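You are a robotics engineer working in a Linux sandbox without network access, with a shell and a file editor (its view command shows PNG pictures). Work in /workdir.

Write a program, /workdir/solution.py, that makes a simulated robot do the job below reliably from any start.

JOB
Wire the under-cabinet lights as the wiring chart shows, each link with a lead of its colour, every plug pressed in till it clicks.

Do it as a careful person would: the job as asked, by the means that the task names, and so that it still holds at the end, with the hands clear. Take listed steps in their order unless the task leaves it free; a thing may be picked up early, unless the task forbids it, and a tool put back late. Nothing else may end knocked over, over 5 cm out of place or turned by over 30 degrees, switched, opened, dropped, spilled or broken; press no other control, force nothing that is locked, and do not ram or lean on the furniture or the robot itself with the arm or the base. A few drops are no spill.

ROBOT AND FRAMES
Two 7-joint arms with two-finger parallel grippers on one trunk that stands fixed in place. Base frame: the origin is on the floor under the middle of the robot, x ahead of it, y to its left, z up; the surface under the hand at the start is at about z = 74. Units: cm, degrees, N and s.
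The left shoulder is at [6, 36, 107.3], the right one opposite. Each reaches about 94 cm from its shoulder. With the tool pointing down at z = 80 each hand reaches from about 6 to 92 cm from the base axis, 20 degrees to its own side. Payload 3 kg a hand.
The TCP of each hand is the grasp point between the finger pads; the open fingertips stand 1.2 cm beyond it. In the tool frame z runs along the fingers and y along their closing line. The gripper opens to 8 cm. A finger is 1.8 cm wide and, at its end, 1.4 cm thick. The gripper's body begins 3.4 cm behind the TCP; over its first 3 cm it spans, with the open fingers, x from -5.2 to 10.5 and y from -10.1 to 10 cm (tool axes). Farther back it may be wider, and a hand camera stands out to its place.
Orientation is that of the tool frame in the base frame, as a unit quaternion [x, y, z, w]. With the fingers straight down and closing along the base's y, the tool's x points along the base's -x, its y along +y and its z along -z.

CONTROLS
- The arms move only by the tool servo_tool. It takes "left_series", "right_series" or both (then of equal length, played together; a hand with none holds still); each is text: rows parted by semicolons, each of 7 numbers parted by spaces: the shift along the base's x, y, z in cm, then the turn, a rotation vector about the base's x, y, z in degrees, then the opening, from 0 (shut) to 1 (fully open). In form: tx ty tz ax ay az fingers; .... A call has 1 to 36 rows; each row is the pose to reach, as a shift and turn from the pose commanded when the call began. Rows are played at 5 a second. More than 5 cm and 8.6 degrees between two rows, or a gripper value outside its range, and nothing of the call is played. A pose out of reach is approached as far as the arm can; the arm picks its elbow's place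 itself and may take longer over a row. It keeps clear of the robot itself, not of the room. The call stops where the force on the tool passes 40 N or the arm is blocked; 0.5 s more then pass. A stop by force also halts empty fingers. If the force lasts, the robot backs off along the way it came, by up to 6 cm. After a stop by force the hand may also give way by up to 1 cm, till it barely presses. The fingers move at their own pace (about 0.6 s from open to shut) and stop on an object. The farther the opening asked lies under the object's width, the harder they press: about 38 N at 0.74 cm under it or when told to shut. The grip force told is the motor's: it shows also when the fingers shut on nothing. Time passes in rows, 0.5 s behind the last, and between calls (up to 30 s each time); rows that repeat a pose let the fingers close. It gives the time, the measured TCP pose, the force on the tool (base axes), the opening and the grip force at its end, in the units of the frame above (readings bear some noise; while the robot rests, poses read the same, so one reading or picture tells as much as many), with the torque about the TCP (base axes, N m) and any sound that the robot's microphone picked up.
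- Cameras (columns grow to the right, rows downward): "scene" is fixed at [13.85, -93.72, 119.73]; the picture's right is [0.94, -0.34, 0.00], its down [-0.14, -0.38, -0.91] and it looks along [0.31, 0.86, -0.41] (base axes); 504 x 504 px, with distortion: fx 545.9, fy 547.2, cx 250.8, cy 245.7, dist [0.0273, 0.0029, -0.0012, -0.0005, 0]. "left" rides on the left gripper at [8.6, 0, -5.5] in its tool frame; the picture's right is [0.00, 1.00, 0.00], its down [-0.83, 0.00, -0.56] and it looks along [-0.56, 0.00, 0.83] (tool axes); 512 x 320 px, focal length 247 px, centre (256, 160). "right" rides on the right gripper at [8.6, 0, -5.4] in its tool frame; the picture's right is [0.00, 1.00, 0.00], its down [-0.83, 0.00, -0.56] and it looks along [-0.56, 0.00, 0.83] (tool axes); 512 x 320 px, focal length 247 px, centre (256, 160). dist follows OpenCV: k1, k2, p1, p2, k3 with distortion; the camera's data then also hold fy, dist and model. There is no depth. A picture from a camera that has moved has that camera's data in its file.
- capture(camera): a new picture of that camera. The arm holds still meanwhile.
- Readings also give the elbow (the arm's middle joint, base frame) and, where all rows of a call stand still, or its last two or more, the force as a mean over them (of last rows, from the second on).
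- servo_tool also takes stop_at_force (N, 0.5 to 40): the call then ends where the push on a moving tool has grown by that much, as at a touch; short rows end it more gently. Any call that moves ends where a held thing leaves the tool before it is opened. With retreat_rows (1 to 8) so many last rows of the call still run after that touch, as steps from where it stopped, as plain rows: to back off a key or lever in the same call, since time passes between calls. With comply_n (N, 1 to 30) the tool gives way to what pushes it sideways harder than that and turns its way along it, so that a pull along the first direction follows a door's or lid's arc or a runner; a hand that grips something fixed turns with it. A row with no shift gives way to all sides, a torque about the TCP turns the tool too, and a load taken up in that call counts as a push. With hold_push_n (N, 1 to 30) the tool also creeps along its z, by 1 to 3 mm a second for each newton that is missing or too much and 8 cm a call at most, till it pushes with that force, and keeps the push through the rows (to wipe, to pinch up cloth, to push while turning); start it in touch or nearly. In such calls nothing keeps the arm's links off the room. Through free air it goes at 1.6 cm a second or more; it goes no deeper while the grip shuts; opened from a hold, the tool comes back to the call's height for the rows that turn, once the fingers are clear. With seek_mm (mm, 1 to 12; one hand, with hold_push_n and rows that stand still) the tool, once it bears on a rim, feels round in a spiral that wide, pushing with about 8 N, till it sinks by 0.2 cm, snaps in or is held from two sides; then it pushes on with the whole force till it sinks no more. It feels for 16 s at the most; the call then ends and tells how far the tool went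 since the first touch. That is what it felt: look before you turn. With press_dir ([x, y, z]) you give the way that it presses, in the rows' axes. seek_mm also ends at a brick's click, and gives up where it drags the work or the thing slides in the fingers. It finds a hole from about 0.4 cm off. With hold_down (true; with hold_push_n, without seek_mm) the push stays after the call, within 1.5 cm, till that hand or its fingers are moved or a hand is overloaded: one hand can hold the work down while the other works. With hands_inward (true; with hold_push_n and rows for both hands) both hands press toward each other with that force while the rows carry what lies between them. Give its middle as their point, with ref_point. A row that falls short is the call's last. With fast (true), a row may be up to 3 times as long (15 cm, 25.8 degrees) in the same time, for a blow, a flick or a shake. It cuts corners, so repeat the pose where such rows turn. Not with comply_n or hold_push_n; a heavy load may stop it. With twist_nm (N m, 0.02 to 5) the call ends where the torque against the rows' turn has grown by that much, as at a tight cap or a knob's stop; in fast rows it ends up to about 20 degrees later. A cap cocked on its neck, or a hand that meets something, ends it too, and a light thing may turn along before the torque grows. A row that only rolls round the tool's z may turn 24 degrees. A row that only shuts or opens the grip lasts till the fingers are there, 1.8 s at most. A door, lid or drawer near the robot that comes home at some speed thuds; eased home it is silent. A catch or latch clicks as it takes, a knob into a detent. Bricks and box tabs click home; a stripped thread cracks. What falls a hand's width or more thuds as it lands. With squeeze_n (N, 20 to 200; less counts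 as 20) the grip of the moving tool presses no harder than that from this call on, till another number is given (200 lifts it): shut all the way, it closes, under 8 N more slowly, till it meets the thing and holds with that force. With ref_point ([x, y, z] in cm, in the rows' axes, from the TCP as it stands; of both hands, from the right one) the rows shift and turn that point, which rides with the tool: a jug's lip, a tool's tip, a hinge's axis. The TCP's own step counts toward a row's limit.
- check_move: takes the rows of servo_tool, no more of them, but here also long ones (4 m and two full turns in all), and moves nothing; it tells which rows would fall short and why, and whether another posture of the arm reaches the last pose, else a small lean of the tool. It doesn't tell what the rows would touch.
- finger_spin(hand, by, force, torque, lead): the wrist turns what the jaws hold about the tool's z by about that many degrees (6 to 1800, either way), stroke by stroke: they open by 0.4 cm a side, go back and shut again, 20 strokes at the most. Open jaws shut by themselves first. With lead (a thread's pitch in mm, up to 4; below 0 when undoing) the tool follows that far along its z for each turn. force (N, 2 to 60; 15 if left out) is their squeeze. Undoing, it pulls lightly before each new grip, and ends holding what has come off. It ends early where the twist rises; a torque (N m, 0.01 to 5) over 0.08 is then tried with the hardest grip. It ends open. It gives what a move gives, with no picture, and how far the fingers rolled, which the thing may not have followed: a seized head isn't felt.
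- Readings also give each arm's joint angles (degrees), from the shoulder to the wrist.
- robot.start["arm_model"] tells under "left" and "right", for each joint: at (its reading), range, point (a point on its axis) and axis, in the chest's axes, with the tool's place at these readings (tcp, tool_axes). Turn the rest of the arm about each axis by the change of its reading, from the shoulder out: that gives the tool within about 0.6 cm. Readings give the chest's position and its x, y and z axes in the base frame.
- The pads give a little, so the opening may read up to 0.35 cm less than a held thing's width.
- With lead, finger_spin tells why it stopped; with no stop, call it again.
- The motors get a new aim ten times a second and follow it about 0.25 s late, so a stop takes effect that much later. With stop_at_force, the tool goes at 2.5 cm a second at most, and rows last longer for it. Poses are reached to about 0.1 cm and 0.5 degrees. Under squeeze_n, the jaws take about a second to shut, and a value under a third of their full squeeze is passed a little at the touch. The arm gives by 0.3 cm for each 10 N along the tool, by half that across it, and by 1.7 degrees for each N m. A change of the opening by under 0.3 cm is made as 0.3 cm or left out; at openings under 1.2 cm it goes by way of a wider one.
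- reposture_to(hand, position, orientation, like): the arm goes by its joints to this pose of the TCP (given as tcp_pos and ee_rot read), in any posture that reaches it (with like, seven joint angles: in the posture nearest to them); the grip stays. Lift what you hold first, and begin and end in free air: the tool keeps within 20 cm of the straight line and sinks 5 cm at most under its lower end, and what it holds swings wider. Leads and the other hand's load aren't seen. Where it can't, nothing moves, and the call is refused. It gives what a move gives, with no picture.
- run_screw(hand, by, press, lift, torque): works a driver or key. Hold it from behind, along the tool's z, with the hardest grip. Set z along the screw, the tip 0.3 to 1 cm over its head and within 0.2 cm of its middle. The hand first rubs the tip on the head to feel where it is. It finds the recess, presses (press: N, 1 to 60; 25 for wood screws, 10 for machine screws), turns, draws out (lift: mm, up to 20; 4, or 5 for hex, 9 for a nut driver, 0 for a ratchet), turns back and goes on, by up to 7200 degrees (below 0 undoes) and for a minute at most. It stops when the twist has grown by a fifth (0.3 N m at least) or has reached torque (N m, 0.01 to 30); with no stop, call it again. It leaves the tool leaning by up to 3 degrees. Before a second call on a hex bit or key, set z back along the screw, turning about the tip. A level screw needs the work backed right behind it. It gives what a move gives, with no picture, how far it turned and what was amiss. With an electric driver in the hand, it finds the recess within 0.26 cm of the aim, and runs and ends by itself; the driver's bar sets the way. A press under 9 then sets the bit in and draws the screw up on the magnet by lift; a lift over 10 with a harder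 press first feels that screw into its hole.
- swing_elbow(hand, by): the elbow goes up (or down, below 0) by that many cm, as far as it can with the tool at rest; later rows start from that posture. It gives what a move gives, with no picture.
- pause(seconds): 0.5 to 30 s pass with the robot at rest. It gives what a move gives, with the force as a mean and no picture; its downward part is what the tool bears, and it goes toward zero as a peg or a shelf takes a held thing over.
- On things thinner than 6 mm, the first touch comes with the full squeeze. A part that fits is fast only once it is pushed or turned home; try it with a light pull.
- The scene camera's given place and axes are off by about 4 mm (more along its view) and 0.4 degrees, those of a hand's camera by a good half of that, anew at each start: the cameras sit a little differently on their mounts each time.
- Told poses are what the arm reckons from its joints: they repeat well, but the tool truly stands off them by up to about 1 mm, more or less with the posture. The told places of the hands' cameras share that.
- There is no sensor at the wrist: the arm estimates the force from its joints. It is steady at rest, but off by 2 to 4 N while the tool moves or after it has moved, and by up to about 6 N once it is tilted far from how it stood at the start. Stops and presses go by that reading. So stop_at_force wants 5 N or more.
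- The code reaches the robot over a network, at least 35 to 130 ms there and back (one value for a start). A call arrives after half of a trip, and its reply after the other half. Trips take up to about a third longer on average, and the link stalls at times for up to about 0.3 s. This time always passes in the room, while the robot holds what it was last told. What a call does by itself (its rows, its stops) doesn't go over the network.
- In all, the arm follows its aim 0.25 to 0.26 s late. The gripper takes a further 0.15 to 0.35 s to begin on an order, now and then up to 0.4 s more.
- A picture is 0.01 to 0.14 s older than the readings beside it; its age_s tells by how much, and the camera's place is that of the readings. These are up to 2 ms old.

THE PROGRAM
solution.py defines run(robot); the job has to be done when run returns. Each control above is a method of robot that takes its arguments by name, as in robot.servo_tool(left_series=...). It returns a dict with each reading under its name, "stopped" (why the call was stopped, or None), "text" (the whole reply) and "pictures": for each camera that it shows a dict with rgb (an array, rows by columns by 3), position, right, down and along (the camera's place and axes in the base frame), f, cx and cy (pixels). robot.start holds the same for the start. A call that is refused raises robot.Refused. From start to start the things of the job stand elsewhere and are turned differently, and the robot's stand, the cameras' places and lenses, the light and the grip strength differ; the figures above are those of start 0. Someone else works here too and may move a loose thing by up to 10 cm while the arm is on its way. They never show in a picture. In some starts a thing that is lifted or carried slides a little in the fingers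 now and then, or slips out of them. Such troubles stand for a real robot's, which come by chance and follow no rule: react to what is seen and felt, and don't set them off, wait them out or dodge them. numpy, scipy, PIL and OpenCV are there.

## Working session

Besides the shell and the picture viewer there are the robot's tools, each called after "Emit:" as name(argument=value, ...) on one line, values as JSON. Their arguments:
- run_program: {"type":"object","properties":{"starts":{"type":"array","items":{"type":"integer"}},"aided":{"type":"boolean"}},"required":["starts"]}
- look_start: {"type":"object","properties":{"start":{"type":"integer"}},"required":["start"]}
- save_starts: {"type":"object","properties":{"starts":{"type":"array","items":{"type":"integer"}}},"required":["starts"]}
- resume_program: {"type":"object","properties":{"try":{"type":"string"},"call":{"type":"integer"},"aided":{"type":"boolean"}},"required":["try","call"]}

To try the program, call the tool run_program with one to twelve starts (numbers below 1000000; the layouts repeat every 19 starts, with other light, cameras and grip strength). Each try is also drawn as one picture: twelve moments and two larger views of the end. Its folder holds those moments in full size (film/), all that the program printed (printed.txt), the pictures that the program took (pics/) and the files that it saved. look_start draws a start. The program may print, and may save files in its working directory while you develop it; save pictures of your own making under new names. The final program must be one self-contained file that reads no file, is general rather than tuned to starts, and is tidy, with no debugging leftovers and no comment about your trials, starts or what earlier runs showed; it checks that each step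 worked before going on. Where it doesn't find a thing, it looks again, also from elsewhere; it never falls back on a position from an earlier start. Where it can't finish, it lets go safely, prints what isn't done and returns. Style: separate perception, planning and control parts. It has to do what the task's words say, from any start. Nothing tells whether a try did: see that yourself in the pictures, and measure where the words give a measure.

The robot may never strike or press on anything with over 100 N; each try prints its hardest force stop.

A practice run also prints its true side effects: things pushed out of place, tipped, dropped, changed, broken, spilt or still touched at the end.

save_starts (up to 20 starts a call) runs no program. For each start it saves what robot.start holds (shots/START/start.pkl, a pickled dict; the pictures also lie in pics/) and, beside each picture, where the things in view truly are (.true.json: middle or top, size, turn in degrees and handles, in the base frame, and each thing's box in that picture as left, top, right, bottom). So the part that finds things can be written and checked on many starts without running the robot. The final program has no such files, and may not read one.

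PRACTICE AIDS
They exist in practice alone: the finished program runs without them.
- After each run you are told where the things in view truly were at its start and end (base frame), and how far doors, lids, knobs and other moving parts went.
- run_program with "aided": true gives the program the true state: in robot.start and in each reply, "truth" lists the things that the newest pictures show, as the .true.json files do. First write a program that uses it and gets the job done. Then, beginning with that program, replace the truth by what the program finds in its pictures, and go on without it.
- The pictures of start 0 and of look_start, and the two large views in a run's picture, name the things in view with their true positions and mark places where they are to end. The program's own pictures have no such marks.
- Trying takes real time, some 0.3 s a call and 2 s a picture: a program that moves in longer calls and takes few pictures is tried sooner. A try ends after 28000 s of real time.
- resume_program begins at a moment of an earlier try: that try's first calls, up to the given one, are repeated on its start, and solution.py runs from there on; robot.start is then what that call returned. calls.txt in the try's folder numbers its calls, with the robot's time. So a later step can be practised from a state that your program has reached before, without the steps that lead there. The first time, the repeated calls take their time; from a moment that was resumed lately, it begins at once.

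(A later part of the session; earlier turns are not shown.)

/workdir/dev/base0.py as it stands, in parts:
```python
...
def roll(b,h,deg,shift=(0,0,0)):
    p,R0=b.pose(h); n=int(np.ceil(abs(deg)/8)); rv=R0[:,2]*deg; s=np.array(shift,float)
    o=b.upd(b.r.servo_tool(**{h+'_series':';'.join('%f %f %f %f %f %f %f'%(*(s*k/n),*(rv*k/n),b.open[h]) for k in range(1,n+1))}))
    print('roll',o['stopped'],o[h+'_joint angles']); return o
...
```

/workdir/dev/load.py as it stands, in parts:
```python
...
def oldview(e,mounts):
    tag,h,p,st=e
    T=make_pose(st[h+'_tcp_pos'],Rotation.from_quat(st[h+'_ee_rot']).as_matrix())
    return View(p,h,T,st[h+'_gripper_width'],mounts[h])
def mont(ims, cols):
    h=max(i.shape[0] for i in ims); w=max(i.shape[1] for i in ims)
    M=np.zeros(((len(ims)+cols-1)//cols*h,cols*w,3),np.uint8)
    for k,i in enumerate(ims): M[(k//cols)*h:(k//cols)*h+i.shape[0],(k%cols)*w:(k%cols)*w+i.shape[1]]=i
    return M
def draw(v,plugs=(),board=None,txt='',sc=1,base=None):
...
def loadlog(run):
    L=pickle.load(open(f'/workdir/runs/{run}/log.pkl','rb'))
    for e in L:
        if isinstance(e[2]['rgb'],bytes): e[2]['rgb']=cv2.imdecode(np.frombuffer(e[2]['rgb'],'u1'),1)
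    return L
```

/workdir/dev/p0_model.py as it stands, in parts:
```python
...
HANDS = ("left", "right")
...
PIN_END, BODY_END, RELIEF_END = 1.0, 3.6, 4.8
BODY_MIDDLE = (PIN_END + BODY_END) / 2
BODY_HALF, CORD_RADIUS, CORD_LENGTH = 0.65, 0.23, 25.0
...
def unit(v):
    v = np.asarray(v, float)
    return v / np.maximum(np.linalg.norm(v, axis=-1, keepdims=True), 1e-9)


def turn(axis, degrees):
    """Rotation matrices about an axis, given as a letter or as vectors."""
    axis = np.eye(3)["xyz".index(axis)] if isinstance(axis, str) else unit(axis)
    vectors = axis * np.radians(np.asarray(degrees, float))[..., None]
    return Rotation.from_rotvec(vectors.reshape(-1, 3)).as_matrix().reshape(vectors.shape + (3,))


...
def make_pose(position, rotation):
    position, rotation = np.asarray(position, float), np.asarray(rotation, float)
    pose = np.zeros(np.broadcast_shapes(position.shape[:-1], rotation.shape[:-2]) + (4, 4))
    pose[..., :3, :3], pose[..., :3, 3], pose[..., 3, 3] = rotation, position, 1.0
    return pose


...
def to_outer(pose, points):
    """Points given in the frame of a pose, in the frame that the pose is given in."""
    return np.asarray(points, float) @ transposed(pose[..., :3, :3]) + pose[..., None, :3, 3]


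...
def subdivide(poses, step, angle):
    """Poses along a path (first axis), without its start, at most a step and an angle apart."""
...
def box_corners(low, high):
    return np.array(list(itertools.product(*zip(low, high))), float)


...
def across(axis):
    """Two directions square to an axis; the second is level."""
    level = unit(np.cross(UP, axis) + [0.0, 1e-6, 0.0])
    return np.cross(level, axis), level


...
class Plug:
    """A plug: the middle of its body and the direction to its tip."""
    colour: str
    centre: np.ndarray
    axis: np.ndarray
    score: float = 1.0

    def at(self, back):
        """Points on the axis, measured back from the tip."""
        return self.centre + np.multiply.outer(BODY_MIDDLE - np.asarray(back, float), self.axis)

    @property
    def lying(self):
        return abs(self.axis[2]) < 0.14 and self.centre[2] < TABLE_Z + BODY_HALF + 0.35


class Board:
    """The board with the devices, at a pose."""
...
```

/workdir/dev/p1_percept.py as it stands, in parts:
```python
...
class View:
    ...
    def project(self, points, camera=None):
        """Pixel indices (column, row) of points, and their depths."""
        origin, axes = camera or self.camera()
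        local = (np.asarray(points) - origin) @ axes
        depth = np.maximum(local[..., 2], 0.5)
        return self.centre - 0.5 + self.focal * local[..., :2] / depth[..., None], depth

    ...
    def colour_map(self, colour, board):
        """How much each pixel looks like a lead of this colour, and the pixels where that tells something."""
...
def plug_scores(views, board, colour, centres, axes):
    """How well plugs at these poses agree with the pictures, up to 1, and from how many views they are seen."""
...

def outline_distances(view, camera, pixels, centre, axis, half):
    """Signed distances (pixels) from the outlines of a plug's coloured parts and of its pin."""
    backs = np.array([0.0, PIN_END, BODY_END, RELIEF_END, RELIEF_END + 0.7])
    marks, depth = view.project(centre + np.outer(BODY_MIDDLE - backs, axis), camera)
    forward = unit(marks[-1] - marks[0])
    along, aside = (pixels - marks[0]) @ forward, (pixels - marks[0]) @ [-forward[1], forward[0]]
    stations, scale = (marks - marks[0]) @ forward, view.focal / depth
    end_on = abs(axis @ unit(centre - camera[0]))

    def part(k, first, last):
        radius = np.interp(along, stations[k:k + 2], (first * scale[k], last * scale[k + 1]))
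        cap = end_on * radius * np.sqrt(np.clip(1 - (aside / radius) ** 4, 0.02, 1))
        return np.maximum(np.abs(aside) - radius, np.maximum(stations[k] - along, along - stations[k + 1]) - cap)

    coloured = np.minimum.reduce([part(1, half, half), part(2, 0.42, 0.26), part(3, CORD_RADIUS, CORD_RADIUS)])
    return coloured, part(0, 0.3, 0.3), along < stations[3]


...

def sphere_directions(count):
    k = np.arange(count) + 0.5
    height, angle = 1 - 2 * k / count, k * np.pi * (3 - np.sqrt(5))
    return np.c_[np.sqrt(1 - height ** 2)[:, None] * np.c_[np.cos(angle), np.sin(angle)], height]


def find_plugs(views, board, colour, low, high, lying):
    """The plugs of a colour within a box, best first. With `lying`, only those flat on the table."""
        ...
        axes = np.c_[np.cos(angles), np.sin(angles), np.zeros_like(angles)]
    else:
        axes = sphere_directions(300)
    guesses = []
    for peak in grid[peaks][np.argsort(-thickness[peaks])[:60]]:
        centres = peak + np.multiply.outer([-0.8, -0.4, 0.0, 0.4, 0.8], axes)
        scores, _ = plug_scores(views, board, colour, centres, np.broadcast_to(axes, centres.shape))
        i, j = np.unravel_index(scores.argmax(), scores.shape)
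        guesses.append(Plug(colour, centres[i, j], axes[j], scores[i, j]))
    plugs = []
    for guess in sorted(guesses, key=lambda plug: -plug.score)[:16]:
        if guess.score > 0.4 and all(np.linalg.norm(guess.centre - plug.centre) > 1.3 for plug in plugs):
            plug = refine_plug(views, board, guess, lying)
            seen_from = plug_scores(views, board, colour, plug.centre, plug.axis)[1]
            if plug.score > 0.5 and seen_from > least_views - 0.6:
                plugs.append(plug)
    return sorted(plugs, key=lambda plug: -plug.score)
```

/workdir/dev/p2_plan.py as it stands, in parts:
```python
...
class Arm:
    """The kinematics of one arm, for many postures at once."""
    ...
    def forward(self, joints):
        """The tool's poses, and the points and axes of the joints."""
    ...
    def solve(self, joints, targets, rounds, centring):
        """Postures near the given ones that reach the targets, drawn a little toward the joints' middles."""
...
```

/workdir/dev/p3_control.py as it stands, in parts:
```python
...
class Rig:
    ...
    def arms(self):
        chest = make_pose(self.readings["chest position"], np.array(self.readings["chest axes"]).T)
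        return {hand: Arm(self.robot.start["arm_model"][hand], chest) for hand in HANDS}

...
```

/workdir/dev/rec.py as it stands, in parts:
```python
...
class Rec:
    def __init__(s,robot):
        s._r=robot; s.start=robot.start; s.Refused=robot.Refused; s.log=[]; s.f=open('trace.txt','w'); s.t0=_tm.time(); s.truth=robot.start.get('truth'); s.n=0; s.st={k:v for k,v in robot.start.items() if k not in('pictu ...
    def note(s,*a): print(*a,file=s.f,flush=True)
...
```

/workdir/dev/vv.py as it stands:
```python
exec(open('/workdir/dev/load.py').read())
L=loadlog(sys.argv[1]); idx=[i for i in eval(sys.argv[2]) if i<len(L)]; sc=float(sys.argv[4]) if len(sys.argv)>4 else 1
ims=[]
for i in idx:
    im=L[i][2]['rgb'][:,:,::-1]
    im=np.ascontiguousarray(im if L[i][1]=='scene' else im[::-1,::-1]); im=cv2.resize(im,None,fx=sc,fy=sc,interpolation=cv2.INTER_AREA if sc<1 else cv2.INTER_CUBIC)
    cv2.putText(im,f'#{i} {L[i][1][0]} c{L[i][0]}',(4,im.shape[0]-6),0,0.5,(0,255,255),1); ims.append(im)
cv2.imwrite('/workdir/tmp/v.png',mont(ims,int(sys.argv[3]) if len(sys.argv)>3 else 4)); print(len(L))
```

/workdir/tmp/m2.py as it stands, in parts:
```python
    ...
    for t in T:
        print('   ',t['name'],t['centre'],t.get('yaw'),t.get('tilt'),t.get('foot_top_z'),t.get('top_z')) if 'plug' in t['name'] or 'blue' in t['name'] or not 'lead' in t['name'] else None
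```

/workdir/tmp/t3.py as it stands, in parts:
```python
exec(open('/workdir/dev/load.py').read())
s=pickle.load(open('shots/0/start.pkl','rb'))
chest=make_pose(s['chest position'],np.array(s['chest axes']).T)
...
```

View /workdir/runs/009_start0/film.png

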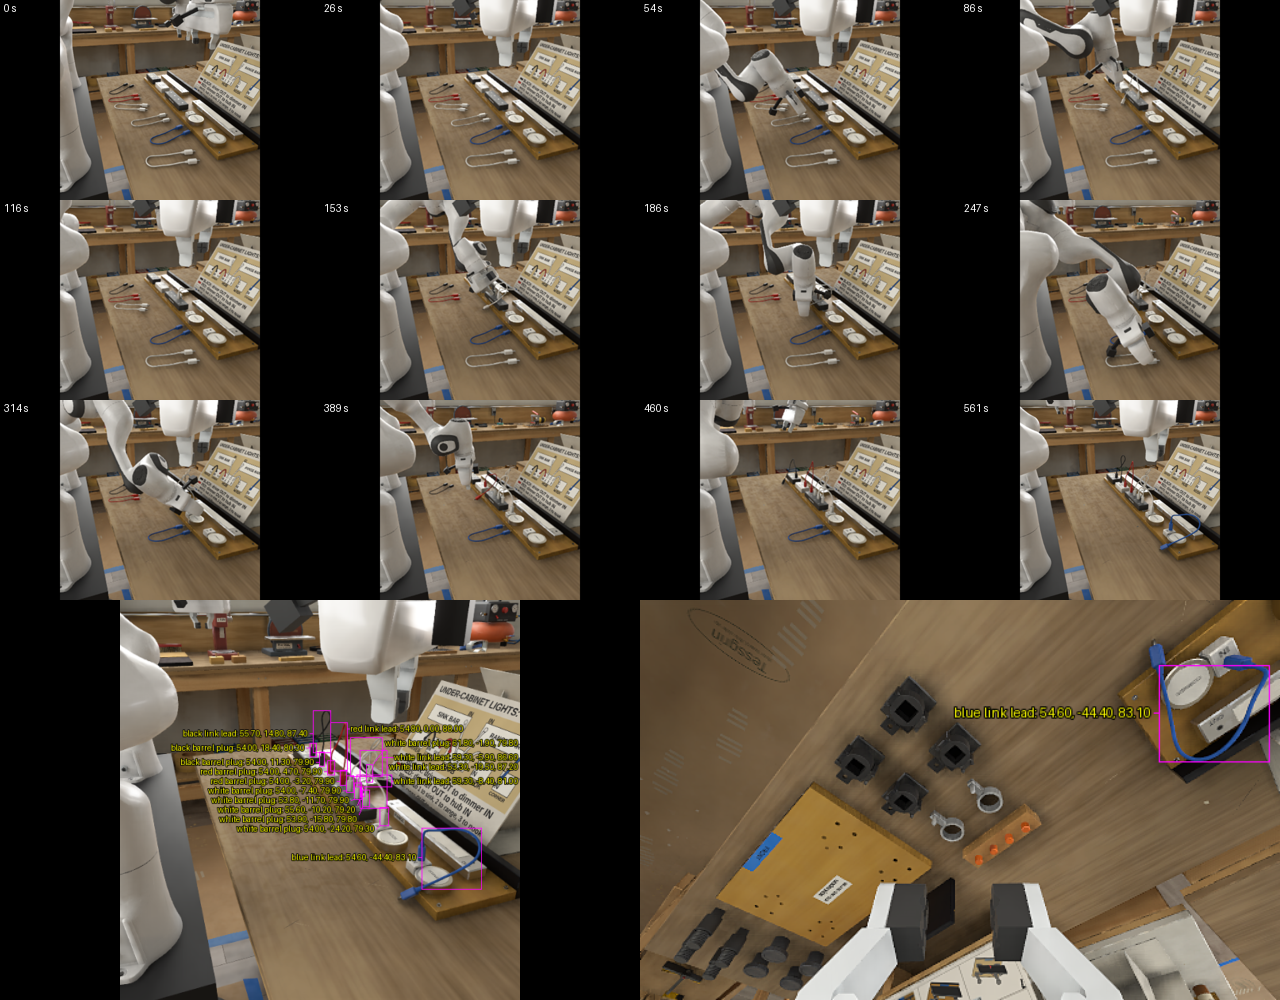

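```bash
cd /workdir; grep -v '^  [0-9]' runs/009_start0/trace.txt | cut -c1-250 | tail -n +14; grep -c 'fall short' runs/009_start0/trace.txt; tail -12 runs/009_start0/trace.txt | cut -c1-330; python dev/vv.py 009_start0 "range(12,24)" 4
```

```text
===== white hub 1 sink IN
transfer left 2.26 slant 40 offset 0.93 grasp z [ 0.66 -0.39 -0.64] end z [ 0.41 -0.49 -0.77]
hover [0.18 0.03 0.  ] [0.01 0.01 0.  ] 0.9900312162123805 (np.float64(0.9900312162123805), np.float64(1.0))
truth white barrel plug [37.5, -8.8, 74.6] yaw -120.0 tilt 90 | err [ 0.03 -0.07  0.05] mine az -30 tilt 90
seek 0.0 [-0.02 -0.02 -2.07] radial 0.0 True
tethered [(array([-6.25, -4.85, -2.9 ]), array([-0.47,  0.52, -0.71]), 0.99), (array([-2.45, -8.35,  0.9 ]), array([ 0.66, -0.54,  0.52]), 0.52)]
truth white barrel plug [47.7, -12.2, 75.6] yaw 75.0 tilt 50 | err [-0.08 -0.16  0.02] mine az 132 tilt 45
transfer left 1.6 slant -42 offset -0.9 grasp z [ 0.17  0.31 -0.94] end z [ 0.43 -0.51 -0.74]
hover [0.   0.03 0.09] [ 0. -0. -0.] 0.9471342563276002 (np.float64(0.7755464167884786), np.float64(1.0))
truth white barrel plug [47.7, -12.2, 75.6] yaw 75.0 tilt 50 | err [-0.08 -0.13  0.11] mine az 132 tilt 44
seek 0.0 [ 0.21 -0.38 -1.22] radial 0.43 False
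seek 0.6 [ 0.11 -0.15 -1.56] radial 0.19 False
wiggle True
===== white hub 3 nook IN
transfer right 3.52 slant -58 offset -0.93 grasp z [ 0.52 -0.1  -0.85] end z [ 0.42  0.73 -0.53]
hover [-0.   -0.04  0.  ] [-0.   -0.02  0.  ] 0.9222890149650683 (np.float64(0.9222890149650683), np.float64(1.0))
truth white barrel plug [43.0, -42.8, 74.6] yaw -102.0 tilt 90 | err [-0.13 -0.06  0.05] mine az -12 tilt 90
seek 0.0 [-0.04 -0.02 -1.95] radial -0.03 True
tethered [(array([-8.25,  4.  , -2.9 ]), array([-0.55, -0.53, -0.64]), 0.94), (array([-1.65,  7.  ,  3.8 ]), array([-0.75, -0.35,  0.56]), 0.66)]
truth white barrel plug [45.7, -11.8, 75.6] yaw 110.0 tilt 51 | err [-0.07  0.03 -0.08] mine az -136 tilt 50
transfer left 1.15 slant -50 offset -0.3 grasp z [ 0.13 -0.15 -0.98] end z [ 0.75  0.13 -0.64]
hover [ 0.02 -0.01  0.02] [ 0.01  0.01 -0.01] 0.9032762498378203 (np.float64(0.7683563349149278), np.float64(1.0))
truth white barrel plug [45.7, -11.8, 75.6] yaw 110.0 tilt 51 | err [-0.05  0.02 -0.06] mine az -136 tilt 49
seek 0.0 [-0.11  0.1  -1.48] radial -0.09 False
wiggle True
===== red dimmer OUT hub IN
transfer right 2.87 slant -58 offset -0.93 grasp z [ 0.53 -0.06 -0.85] end z [ 0.55 -0.65 -0.53]
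hover [0.01 0.05 0.  ] [0. 0. 0.] 0.923154684344749 (np.float64(0.923154684344749), np.float64(1.0))
truth red barrel plug [38.1, 3.4, 74.6] yaw -97.0 tilt 90 | err [-0.24 -0.08  0.05] mine az -7 tilt 90
seek 0.0 [ 0.01  0.31 -1.83] radial -0.24 True
tethered [(array([-6.05, -5.58, -2.9 ]), array([-0.58,  0.39, -0.71]), 0.99)]
truth red barrel plug [47.8, -1.0, 75.6] yaw 74.0 tilt 50 | err [ 0.02 -0.05 -0.  ] mine az 146 tilt 45
transfer right 1.54 slant 50 offset 0.9 grasp z [ 0.17  0.12 -0.98] end z [ 0.72 -0.26 -0.64]
hover [-0.   -0.   -0.02] [ 0.   -0.   -0.01] 0.9889134593877609 (np.float64(0.984442432089282), np.float64(1.0))
truth red barrel plug [47.8, -1.0, 75.6] yaw 74.0 tilt 50 | err [ 0.01 -0.05 -0.02] mine az 146 tilt 44
seek 0.0 [ 0.01 -0.01 -1.94] radial -0.01 True
===== black driver OUT dimmer IN
transfer right 2.16 slant 40 offset 0.93 grasp z [ 0.62  0.45 -0.64] end z [ 0.49  0.41 -0.77]
hover [0.15 0.22 0.  ] [-0.01  0.01  0.  ] 0.9900312162123805 (np.float64(0.9900312162123805), np.float64(1.0))
truth black barrel plug [37.2, 25.3, 74.6] yaw -54.0 tilt 90 | err [-0.05 -0.03  0.05] mine az 36 tilt 90
seek 0.0 [-0.01  0.15 -2.02] radial -0.1 True
tethered [(array([-6.45,  4.96, -3.4 ]), array([-0.55, -0.49, -0.67]), 0.89), (array([  6.35, -12.84,  -2.7 ]), array([ 0.69, -0.43, -0.58]), 0.52)]
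truth black barrel plug [47.6, 23.4, 75.6] yaw 100.0 tilt 50 | err [-0.15 -0.02 -0.14] mine az -138 tilt 48
transfer right 2.19 slant -42 offset -0.9 grasp z [ 0.1  -0.36 -0.93] end z [ 0.63 -0.23 -0.74]
hover [0.04 0.01 0.02] [ 0.04 -0.01 -0.02] 0.8823562027520117 (np.float64(0.8828103301073519), np.float64(1.0))
truth black barrel plug [47.6, 23.4, 75.6] yaw 100.0 tilt 50 | err [-0.11 -0.01 -0.12] mine az -136 tilt 46
seek 0.0 [ 0.44 -0.15 -1.3 ] radial 0.46 False
seek 0.6 [ 0.49  0.05 -1.4 ] radial 0.44 False
wiggle True
===== blue corner IN range OUT
transfer left 2.22 slant 46 offset 0.93 grasp z [ 0.68  0.16 -0.72] end z [ 0.62 -0.36 -0.69]
hover [0.09 0.08 0.  ] [ 0.02 -0.12  0.  ] 0.9900312162123805 (np.float64(0.9900312162123805), np.float64(1.0))
truth white barrel plug [54.0, -24.2, 79.3] yaw 102.0 tilt 3 | err [-6.52 -8.2  -4.65] mine az 6 tilt 90
seek 0.0 [-0.1  -0.04 -1.97] radial 0.07 True
  REFUSED reposture_to {'hand': 'left', 'position': [44.5, -34.2, 106.0], 'orientation': [0.4, 0.9, -0.0, 0.0], 'like': [60.4, 60.5, 3.8, 26.6, -4.2, 89.0, 12.1]} it found no way there; nothing moved
SETBACK reposture_to was refused: it found no way there; nothing moved
4
  285 servo_tool {'left_series': '11 rows'} t=543/935 [53.07, -37.73, 81.9] w 1.23 F [-2.2, 0.2, 2.2] q [55, 72, 5, 52, -64, 25, 77] 
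  286 capture left #84
  287 servo_tool {'left_series': '1 rows'} t=544/937 [53.06, -37.73, 81.93] w 1.23 F [-2.2, 0.3, 2.1] q [55, 72, 5, 52, -64, 25, 77] 
  288 servo_tool {'left_series': '3 rows', 'hold_push_n': 25, 'seek_mm': 6, 'press_dir': [0, 0, -1]} t=548/945 [52.97, -37.77, 79.93] w 1.23 F [-0.8, 2.2, 2.8] q [56, 75, 2, 50, -65, 23, 80] STOP stopped in row 3 (left hand): it sank and bears again, or is held from two sides; the commanded pose is now the measured one the left 
seek 0.0 [-0.1  -0.04 -1.97] radial 0.07 True
  289 servo_tool {'left_series': '4 rows'} t=550/947 [52.97, -37.77, 79.93] w 2.13 F [-0.6, 2.1, 2.2] q [56, 75, 2, 50, -65, 23, 80] 
  290 servo_tool {'left_series': '5 rows', 'stop_at_force': 12} t=553/949 [48.14, -34.94, 81.94] w 2.13 F [-0.5, 0.6, 2.1] q [62, 60, -5, 72, -74, 19, 98] 
  291 servo_tool {'left_series': '7 rows'} t=555/951 [48.18, -34.97, 106.03] w 8.01 F [-0.8, 0.9, 0.3] q [55, 37, 7, 80, -56, 31, 70] 
  REFUSED reposture_to {'hand': 'left', 'position': [44.5, -34.2, 106.0], 'orientation': [0.4, 0.9, -0.0, 0.0], 'like': [60.4, 60.5, 3.8, 26.6, -4.2, 89.0, 12.1]} it found no way there; nothing moved
SETBACK reposture_to was refused: it found no way there; nothing moved
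  292 servo_tool {'left_series': '4 rows'} t=557/952 [48.16, -34.95, 106.04] w 3.02 F [-0.7, 0.5, 1.5] q [55, 37, 7, 80, -56, 31, 70] 
  293 reposture_to {'hand': 'left', 'position': [32.0, 62.0, 112.0], 'orientation': [-0.4, 0.9, 0.0, 0.0], 'like': [-45.0, -25.0, 0.0, 140.0, 0.0, 60.0, 0.0]} t=561/955 [31.95, 62.04, 112.03] w 3.02 F [0.0, 0.4, 0.6] q [-46, -34, 0, 144, 0, 70, 0] 
85
```

View /workdir/tmp/v.png

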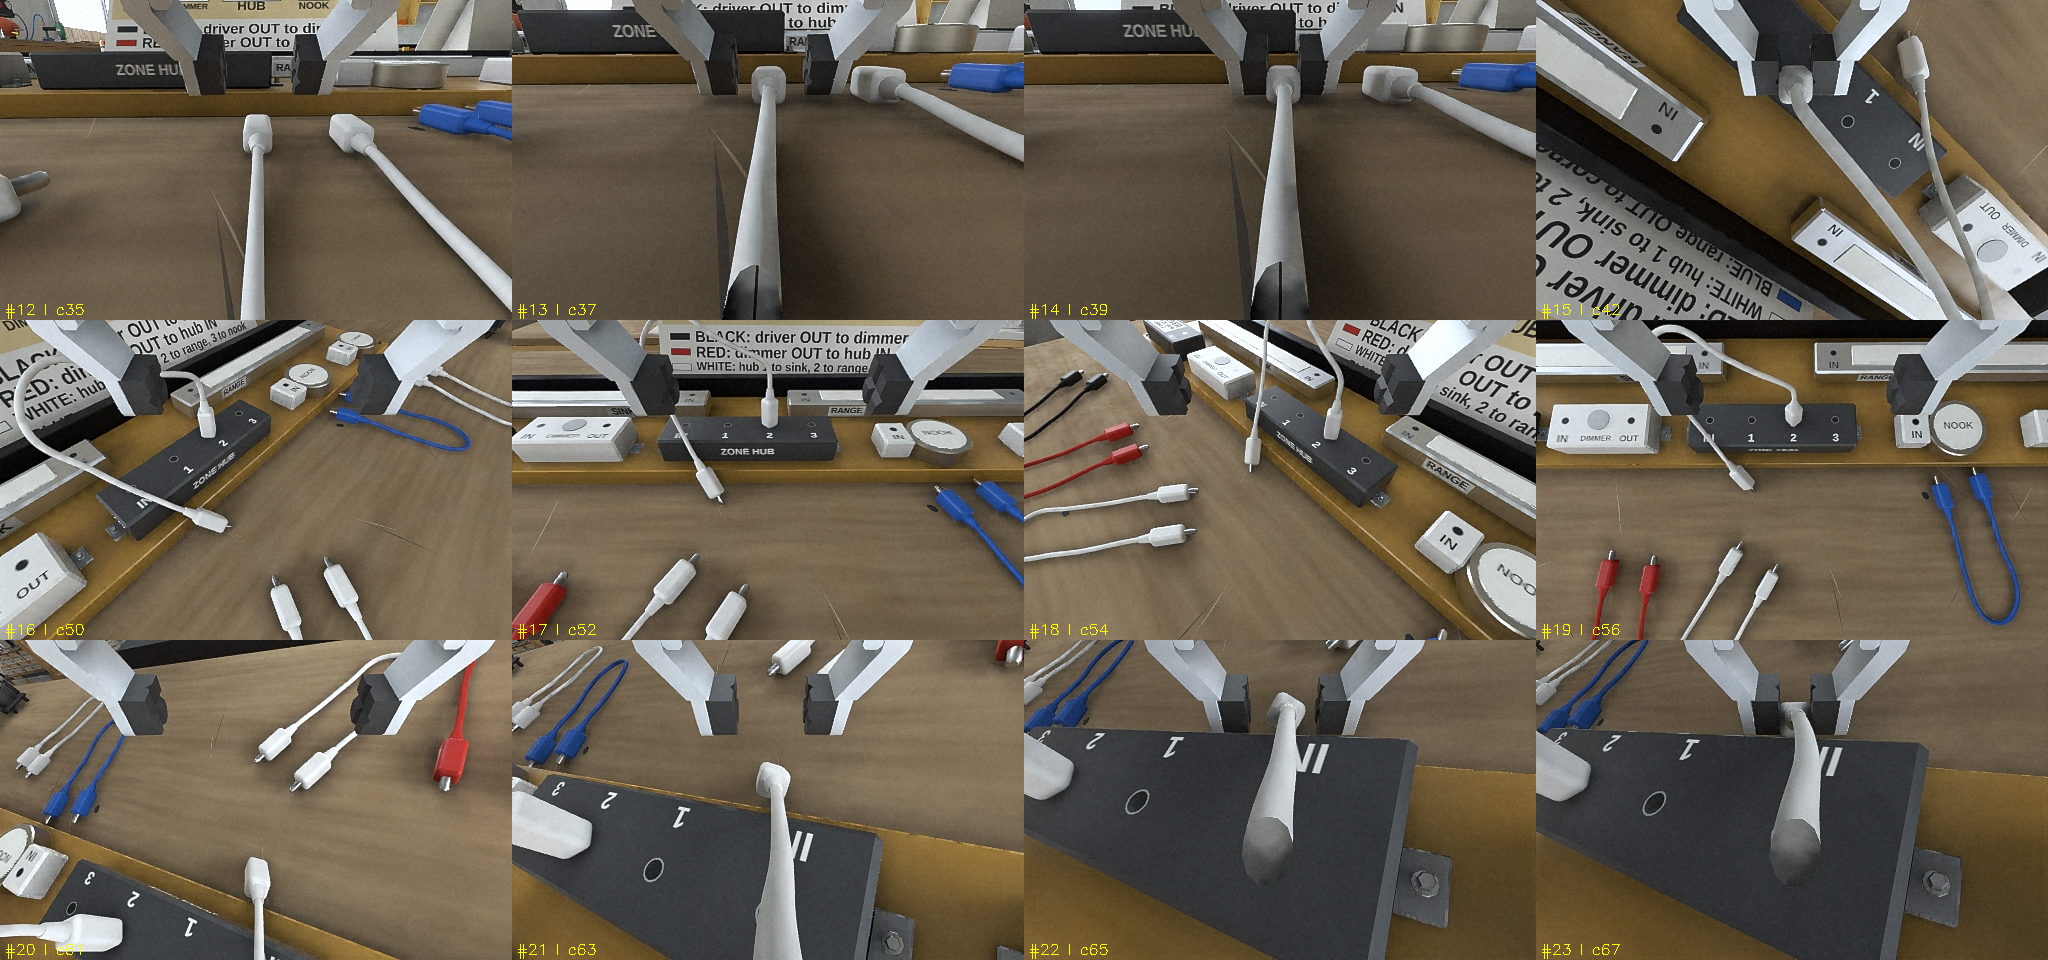

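```bash
cd /workdir; cat > tmp/t4.py <<'E'
exec(open('/workdir/dev/load.py').read())
L=loadlog('009_start0')
mounts={'left': np.array([ 0.1 ,  0.02, -0.04, -0.36,  0.05,  0.04]), 'right': np.array([ 0.02,  0.04,  0.09, -0.06,  0.08,  0.  ])}
b=Board(49.99,-9.09,74,-0.06)
import re
tr=open('runs/009_start0/trace.txt').read().split('\n')
sets=[];last=None
for l in tr:
    m=re.search(r'capture \w+ #(\d+)',l)
    if m: last=int(m.group(1))
    if l.startswith('====='): col=l.split()[1]
    if l.startswith('tethered'): sets.append((col,last))
ims=[]
for col,k in sets:
    V=[oldview(L[i],mounts) for i in range(k-3,k+2)]
    T=[t for e in L[k-3:k+1] for t in e[3]['truth'] if 'plug' in t['name'] and col in t['name'] and 20<t.get('tilt',0)<80 and t['centre'][2]<77][0]
    c=np.array(T['centre']); P=find_plugs(V[:4],b,col,c-3,c+3,False)[0]
    print(col,k,T['tilt'],T['yaw'],T['foot_top_z'],np.degrees(np.arccos(-P.axis[2])).round(1),P.at(0))
    for v in V:
        im=draw(v,[P],sc=4); u=(v.project(P.centre)[0]+.5)*4; x,y=int(2048-u[0]),int(1280-u[1]); im=cv2.copyMakeBorder(im,200,200,200,200,0); ims.append(im[y+50:y+350,x+50:x+350])
cv2.imwrite('tmp/v.png',mont(ims,5))
# IK mimic
s=pickle.load(open('shots/0/start.pkl','rb'))
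chest=make_pose(s['chest position'],np.array(s['chest axes']).T)
arms={h:Arm(s['arm_model'][h],chest) for h in HANDS}
cur={};seg=[]
for l in tr:
    m=re.search(r"(servo_tool|reposture_to) \{'(?:hand': ')?(left|right).*? q (\[.*?\])",l)
    if m:
        h=m.group(2); q=np.array(eval(m.group(3)),float); n=re.search(r"'(\d+) rows",l)
        if m.group(1)=='servo_tool' and h in cur and 4<int(n.group(1))<9 and abs(q-cur[h]).max()>15: seg.append((h,cur[h],q))
        cur[h]=q
print(len(seg))
for cen in (0,0.01,0.02,0.05,0.1):
    E=[]
    for h,q0,q1 in seg:
        A=arms[h]; T=A.forward(np.array([q0,q1]))[0]; q=q0[None]
        for t in subdivide(T,7,15): q=A.solve(q,t[None],3,cen)
        E.append(abs(q[0]-q1).max())
    print(cen,np.percentile(E,[25,50,75,90,100]))
E
python tmp/t4.py
```

```text
white 19 48 98.0 [73.4, 77.9] 50.7 [47.05 -7.35 74.14]
white 32 50 75.0 [73.4, 77.8] 52.7 [ 46.25 -11.02  74.2 ]
white 46 51 110.0 [73.4, 77.8] 55.7 [ 44.14 -13.09  74.21]
red 60 50 74.0 [73.4, 77.8] 45.0 [46.41 -0.11 73.89]
black 74 50 100.0 [73.4, 77.8] 49.1 [46.1  22.19 73.91]
52
0 [ 0.16  0.4   1.23  3.34 55.  ]
0.01 [ 0.17  0.43  1.05  3.17 55.  ]
0.02 [ 0.22  0.47  1.21  2.7  55.  ]
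0.05 [ 0.42  0.86  1.61  3.66 55.  ]
0.1 [ 0.62  1.1   2.65  3.92 55.  ]
```

View /workdir/tmp/v.png

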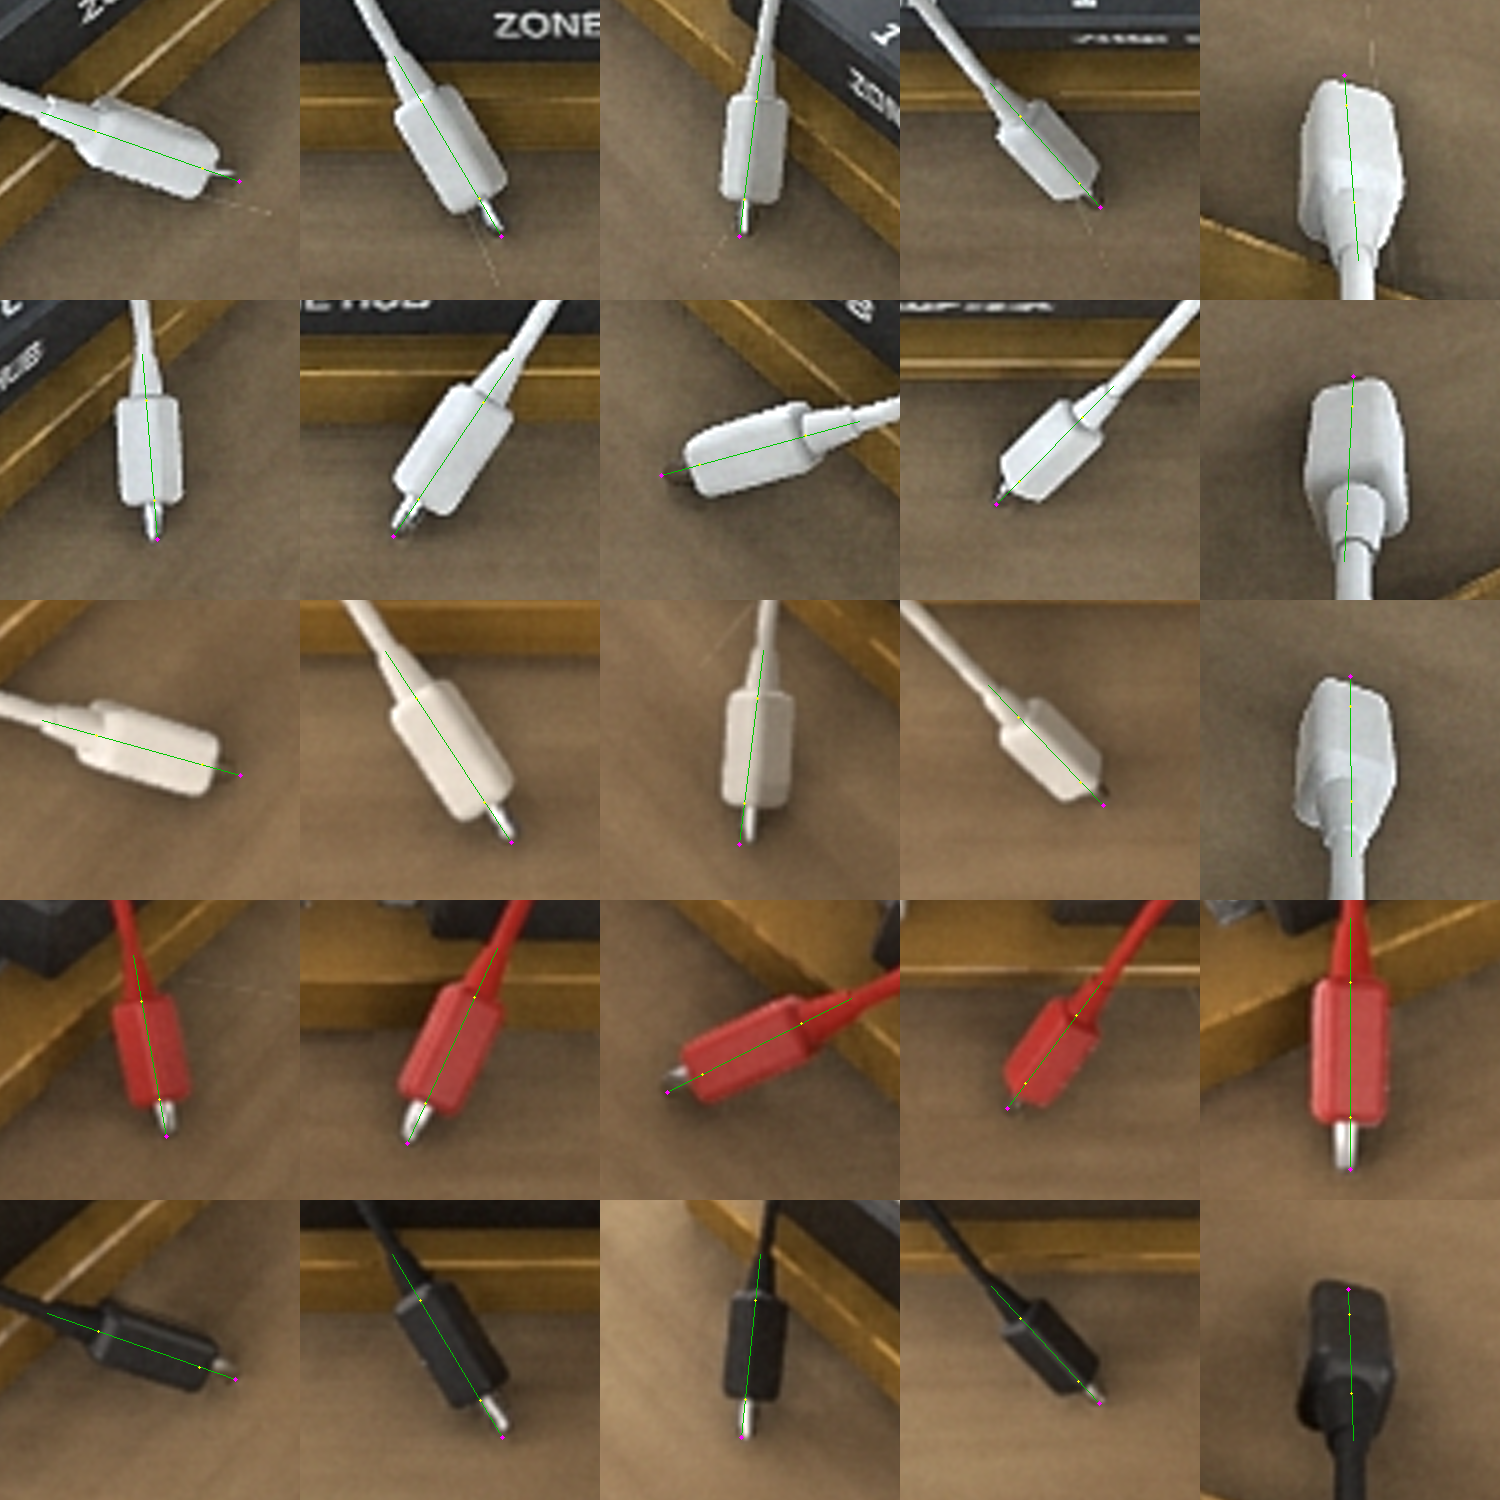

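```bash
cd /workdir; python - <<'E'
s=open('dev/p1_percept.py').read()
a=s.index("def outline_distances"); b=s.index("def sphere_directions")
s=s[:a]+'''def ring(radius, back):
    angles = np.arange(8) * np.pi / 4
    return np.c_[radius * np.cos(angles), radius * np.sin(angles), np.full(8, -back)]


# A plug's parts in its own frame: the corners of a convex core, and how far the part stands out around it.
BODY_PART = (box_corners((-0.45, -0.45, -BODY_END + 0.2), (0.45, 0.45, -PIN_END - 0.2)), BODY_HALF - 0.45)
RELIEF_PART = (np.r_[ring(0.42, BODY_END), ring(0.27, RELIEF_END)], 0.0)
PIN_PART = (np.array([(0.0, 0.0, -0.25), (0.0, 0.0, -PIN_END)]), 0.3)


def outline_distance(view, camera, pixels, frame, part):
    """Signed distance (pixels) from the outline of a plug's part."""
    corners, depth = view.project(to_outer(frame, part[0]), camera)
    corners = corners[cv2.convexHull(corners.astype(np.float32), returnPoints=False)[:, 0]]
    edges, offsets = np.roll(corners, -1, axis=0) - corners, pixels[:, None] - corners
    share = np.clip((offsets * edges).sum(-1) / np.maximum((edges ** 2).sum(-1), 1e-9), 0, 1)
    distance = np.sqrt(((offsets - share[..., None] * edges) ** 2).sum(-1).min(1))
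    inside = (edges[:, 0] * offsets[..., 1] - edges[:, 1] * offsets[..., 0] > 0).all(1)
    return np.where(inside, -distance, distance) - part[1] * view.focal / depth.mean()


def coloured_distance(view, camera, pixels, frame):
    return np.minimum(*(outline_distance(view, camera, pixels, frame, part) for part in (BODY_PART, RELIEF_PART)))


def outline_patch(view, board, colour, frame, band):
    """The telling pixels within a band (cm) of a plug's outline, with their likeness to its colour."""
    likeness, usable = view.colour_map(colour, board)
    (middle, end), depth = view.project(to_outer(frame, [(0, 0, -BODY_MIDDLE), (0, 0, -RELIEF_END + 0.3)]))
    scale, camera = view.focal / depth[0], view.camera()
    span = np.arange(-int(3.2 * scale), int(3.2 * scale) + 1, 1 + int(scale // 18))
    pixels = np.dstack(np.meshgrid(span + int(middle[0]), span + int(middle[1]))).reshape(-1, 2)
    pixels = pixels[((pixels >= 0) & (pixels < view.shape[::-1])).all(1)]
    distance = coloured_distance(view, camera, pixels, frame)
    on_pin = (outline_distance(view, camera, pixels, frame, PIN_PART) < 0.1 * scale) & (distance > -0.1 * scale)
    on_cord = (pixels - end) @ (end - middle) > 0
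    pixels = pixels[(np.abs(distance) < band * scale) & ~on_pin & ~on_cord & usable[pixels[:, 1], pixels[:, 0]]]
    return view, camera, pixels, likeness[pixels[:, 1], pixels[:, 0]]


def refine_plug(views, board, plug, lying):
    """Fit a plug's outline to the pictures; a lying plug is kept flat on the table."""
    if lying:
        plug = Plug(plug.colour, np.r_[plug.centre[:2], board.place[2] + BODY_HALF], unit(plug.axis * [1, 1, 0]))
    free = np.array([1, 1, not lying, not lying, 1, not lying])
    spread = np.array([1.5, 1.5, 1.5, 0.6, 0.6, 2.0, 0.15])

    def moved(values):
        moves = values[:6] * free
        axis = unit(plug.axis + moves[3:5] @ np.array(across(plug.axis)))
        return plug.with_pose(plug.centre + moves[:3], axis, np.degrees(moves[5]))

    def misfit(values):
        frame = moved(values).frame()
        return np.concatenate([values / spread] + [
            0.5 - 0.5 * np.tanh((coloured_distance(view, camera, pixels, frame) - values[6]) / softness) - likeness
            for view, camera, pixels, likeness in patches])

    for band, softness in ((0.8, 2.5), (0.5, 1.5), (0.35, 1.2)):
        patches = [outline_patch(view, board, plug.colour, plug.frame(), band) for view in views]
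        patches = [patch for patch in patches if len(patch[2]) > 30]
        if not patches:
            return Plug(plug.colour, plug.centre, plug.axis, score=0.0)
        starts = [np.array([0, 0, 0, 0, 0, roll, 0]) + 1e-3 for roll in np.radians([0, -15, 15, -30, 30, 45])]
        start = min(starts, key=lambda values: (misfit(values) ** 2).sum())
        plug = moved(least_squares(misfit, start, x_scale=0.1 * spread, diff_step=1e-2, max_nfev=10, ftol=1e-3).x)
    plug.score = float(plug_scores(views, board, plug.colour, plug.centre, plug.axis)[0])
    return plug


'''+s[b:]
a=s.index("    plugs = []\n    for guess in sorted")
s=s[:a]+'''    plugs, random = [], np.random.default_rng(0)
    level = np.array([1, 1, not lying])
    for plug in sorted(guesses, key=lambda plug: -plug.score)[:24]:
        for spread in (0.3, 0.15):
            centres = plug.centre + np.r_[[np.zeros(3)], random.normal(0, spread, (200, 3)) * level]
            axes = unit(plug.axis + np.r_[[np.zeros(3)], random.normal(0, 0.4 * spread, (200, 3)) * level])
            scores, seen_from = plug_scores(views, board, colour, centres, axes)
            best = np.argsort(-scores)[:6]
            plug = Plug(colour, centres[best].mean(0), unit(axes[best].mean(0)), score=scores[best].mean())
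        if plug.score > 0.55 and seen_from[best[0]] > least_views - 0.6:
            plugs.append(plug)
    distinct = []
    for plug in sorted(plugs, key=lambda plug: -plug.score):
        if all(np.linalg.norm(plug.centre - other.at([1.5, 2.3, 3.3, 4.5]), axis=1).min() > 1.1 for other in distinct):
            distinct.append(plug)
    return distinct


'''
s=s.replace("Plug(colour, centres[i, j], axes[j], scores[i, j])","Plug(colour, centres[i, j], axes[j], score=scores[i, j])")
s=s.replace(", diff_step=1e-2","")
open('dev/p1_percept.py','w').write(s)
s=open('dev/p0_model.py').read()
s=s.replace('''    """A plug: the middle of its body and the direction to its tip."""
    colour: str
    centre: np.ndarray
    axis: np.ndarray
    score: float = 1.0
''','''    """A plug: the middle of its body, the direction to its tip, and how far its faces are rolled from level."""
    colour: str
    centre: np.ndarray
    axis: np.ndarray
    roll: float = 0.0
    score: float = 1.0

    def frame(self, roll=0.0):
        """The frame at the tip: z along the plug, y square to a face, or rolled on by an angle."""
        return make_pose(self.at(0), np.c_[np.array(across(self.axis)).T, self.axis] @ turn("z", self.roll + roll))

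    def with_pose(self, centre, axis, roll):
        """This plug moved a little, and rolled on by an angle."""
        face, (steep, level) = self.frame(roll)[:3, 1], across(axis)
        return Plug(self.colour, centre, axis, np.degrees(np.arctan2(-face @ steep, face @ level)), self.score)
''')
open('dev/p0_model.py','w').write(s)
E
cat > tmp/t5.py <<'E'
exec(open('/workdir/dev/load.py').read())
import re
L=loadlog('009_start0')
mounts={'left': np.array([ 0.1 ,  0.02, -0.04, -0.36,  0.05,  0.04]), 'right': np.array([ 0.02,  0.04,  0.09, -0.06,  0.08,  0.  ])}
b=Board(49.99,-9.09,74,-0.06)
for col,k in [('white',19),('white',32),('white',46),('red',60),('black',74)]:
    V=[oldview(L[i],mounts) for i in range(k-3,k+2)]
    T=[t for e in L[k-3:k+1] for t in e[3]['truth'] if 'plug' in t['name'] and col in t['name'] and 20<t.get('tilt',0)<80 and t['centre'][2]<77][0]
    c=np.array(T['centre']); t=time.time(); P=find_plugs(V[:4],b,col,c-3,c+3,False)[0]
    print(col,k,T['tilt'],T['yaw'],'coarse %.1f %.2f %.1fs'%(np.degrees(np.arccos(-P.axis[2])),P.score,time.time()-t))
    for vs in (V[:4],V[:4],V):
        t=time.time(); P=refine_plug(vs,b,P,False)
        print('     tilt %.1f az %.0f roll %.0f'%(np.degrees(np.arccos(-P.axis[2])),np.degrees(np.arctan2(P.axis[1],P.axis[0])),P.roll),P.at(0),P.at(2.4)-c,'%.2f %.1fs'%(P.score,time.time()-t))
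# in-hand truth at the socket
tr=open('runs/009_start0/trace.txt').read().split('\n')
for i,l in enumerate(tr):
    if l.startswith('transfer'): cur=l[:50]; n=0
    m=re.search(r'capture (\w+) #(\d+)',l)
    if m and 'cur' in dir():
        n+=1
        if n==5:
            e=L[int(m.group(2))]; tcp=np.array(e[3][e[1]+'_tcp_pos'])
            T=[t for t in e[3]['truth'] if 'plug' in t['name'] and np.linalg.norm(t['centre']-tcp)<2.5]
            print(cur,[(t['centre'],t.get('tilt'),t['yaw']) for t in T],tcp)
E
python tmp/t5.py
```

```text
white 19 48 98.0 coarse 48.5 0.99 0.1s
     tilt 49.5 az -139 roll 43 [47.1  -7.34 74.13] [-0.02 -0.03 -0.01] 0.99 0.8s
     tilt 49.9 az -139 roll 45 [47.09 -7.34 74.15] [-0.03 -0.03  0.  ] 0.99 0.3s
     tilt 49.1 az -138 roll 44 [47.18 -7.31 74.09] [ 0.04 -0.01 -0.04] 0.99 0.9s
white 32 50 75.0 coarse 54.6 0.99 0.1s
     tilt 50.5 az 134 roll 48 [ 46.34 -11.05  74.16] [-0.07 -0.18  0.09] 0.99 0.8s
     tilt 50.4 az 134 roll 47 [ 46.34 -11.05  74.16] [-0.07 -0.18  0.09] 0.99 1.0s
     tilt 49.7 az 133 roll 45 [ 46.39 -11.02  74.18] [-0.05 -0.15  0.13] 0.96 1.4s
white 46 51 110.0 coarse 55.5 0.95 0.0s
     tilt 51.9 az -136 roll 27 [ 44.32 -13.04  74.05] [-0.01  0.06 -0.06] 0.94 0.6s
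     tilt 51.8 az -136 roll 27 [ 44.32 -13.04  74.05] [-0.01  0.06 -0.06] 0.94 0.5s
     tilt 52.1 az -136 roll 30 [ 44.34 -13.08  74.06] [ 0.    0.04 -0.06] 0.92 0.7s
red 60 50 74.0 coarse 45.8 0.99 0.1s
     tilt 47.5 az 146 roll -24 [46.35 -0.08 73.97] [ 0.02 -0.05 -0.  ] 0.99 0.8s
     tilt 47.5 az 146 roll -24 [46.35 -0.08 73.97] [ 0.02 -0.05 -0.  ] 0.99 1.0s
     tilt 47.5 az 147 roll -23 [46.34 -0.08 73.97] [ 0.02 -0.05 -0.01] 0.99 1.3s
black 74 50 100.0 coarse 49.9 0.89 0.0s
     tilt 47.3 az -138 roll 17 [46.25 22.24 73.82] [-0.04  0.03 -0.16] 0.90 0.8s
     tilt 47.1 az -137 roll 17 [46.26 22.25 73.81] [-0.04  0.03 -0.15] 0.90 0.4s
     tilt 45.0 az -136 roll 25 [46.34 22.25 73.76] [-0.04  0.02 -0.14] 0.88 1.4s
transfer left 2.26 slant -58 offset -0.93 grasp z  [([54.0, -11.5, 81.8], 1, 130.0)] [ 53.23 -12.14  82.46]
transfer left 2.26 slant 40 offset 0.93 grasp z [  [([53.9, -7.3, 81.9], 1, 40.0)] [53.23 -6.68 82.47]
transfer left 1.6 slant -42 offset -0.9 grasp z [  [([61.8, -1.9, 80.9], 11, 38.0)] [61.33 -1.43 81.9 ]
transfer right 3.52 slant -58 offset -0.93 grasp z [([53.9, -15.8, 81.8], 1, 151.0)] [ 53.39 -16.63  82.49]
transfer left 1.15 slant -50 offset -0.3 grasp z [ [([54.2, -24.2, 81.2], 16, 102.0)] [ 53.52 -24.35  81.92]
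transfer right 2.87 slant -58 offset -0.93 grasp z [([53.9, 4.5, 81.6], 7, 40.0)] [53.28  5.27 82.48]
transfer right 1.54 slant 50 offset 0.9 grasp z [  [([53.9, -3.2, 81.7], 8, 70.0)] [53.04 -2.92 82.47]
transfer right 2.16 slant 40 offset 0.93 grasp z [ [([53.8, 18.2, 82.2], 1, 131.0)] [53.07 17.71 82.91]
transfer right 2.19 slant -42 offset -0.9 grasp z  [([53.5, 11.3, 81.6], 6, 35.0)] [53.08 11.49 82.52]
transfer left 2.22 slant 46 offset 0.93 grasp z [  [] [ 53.07 -37.73  81.9 ]
```

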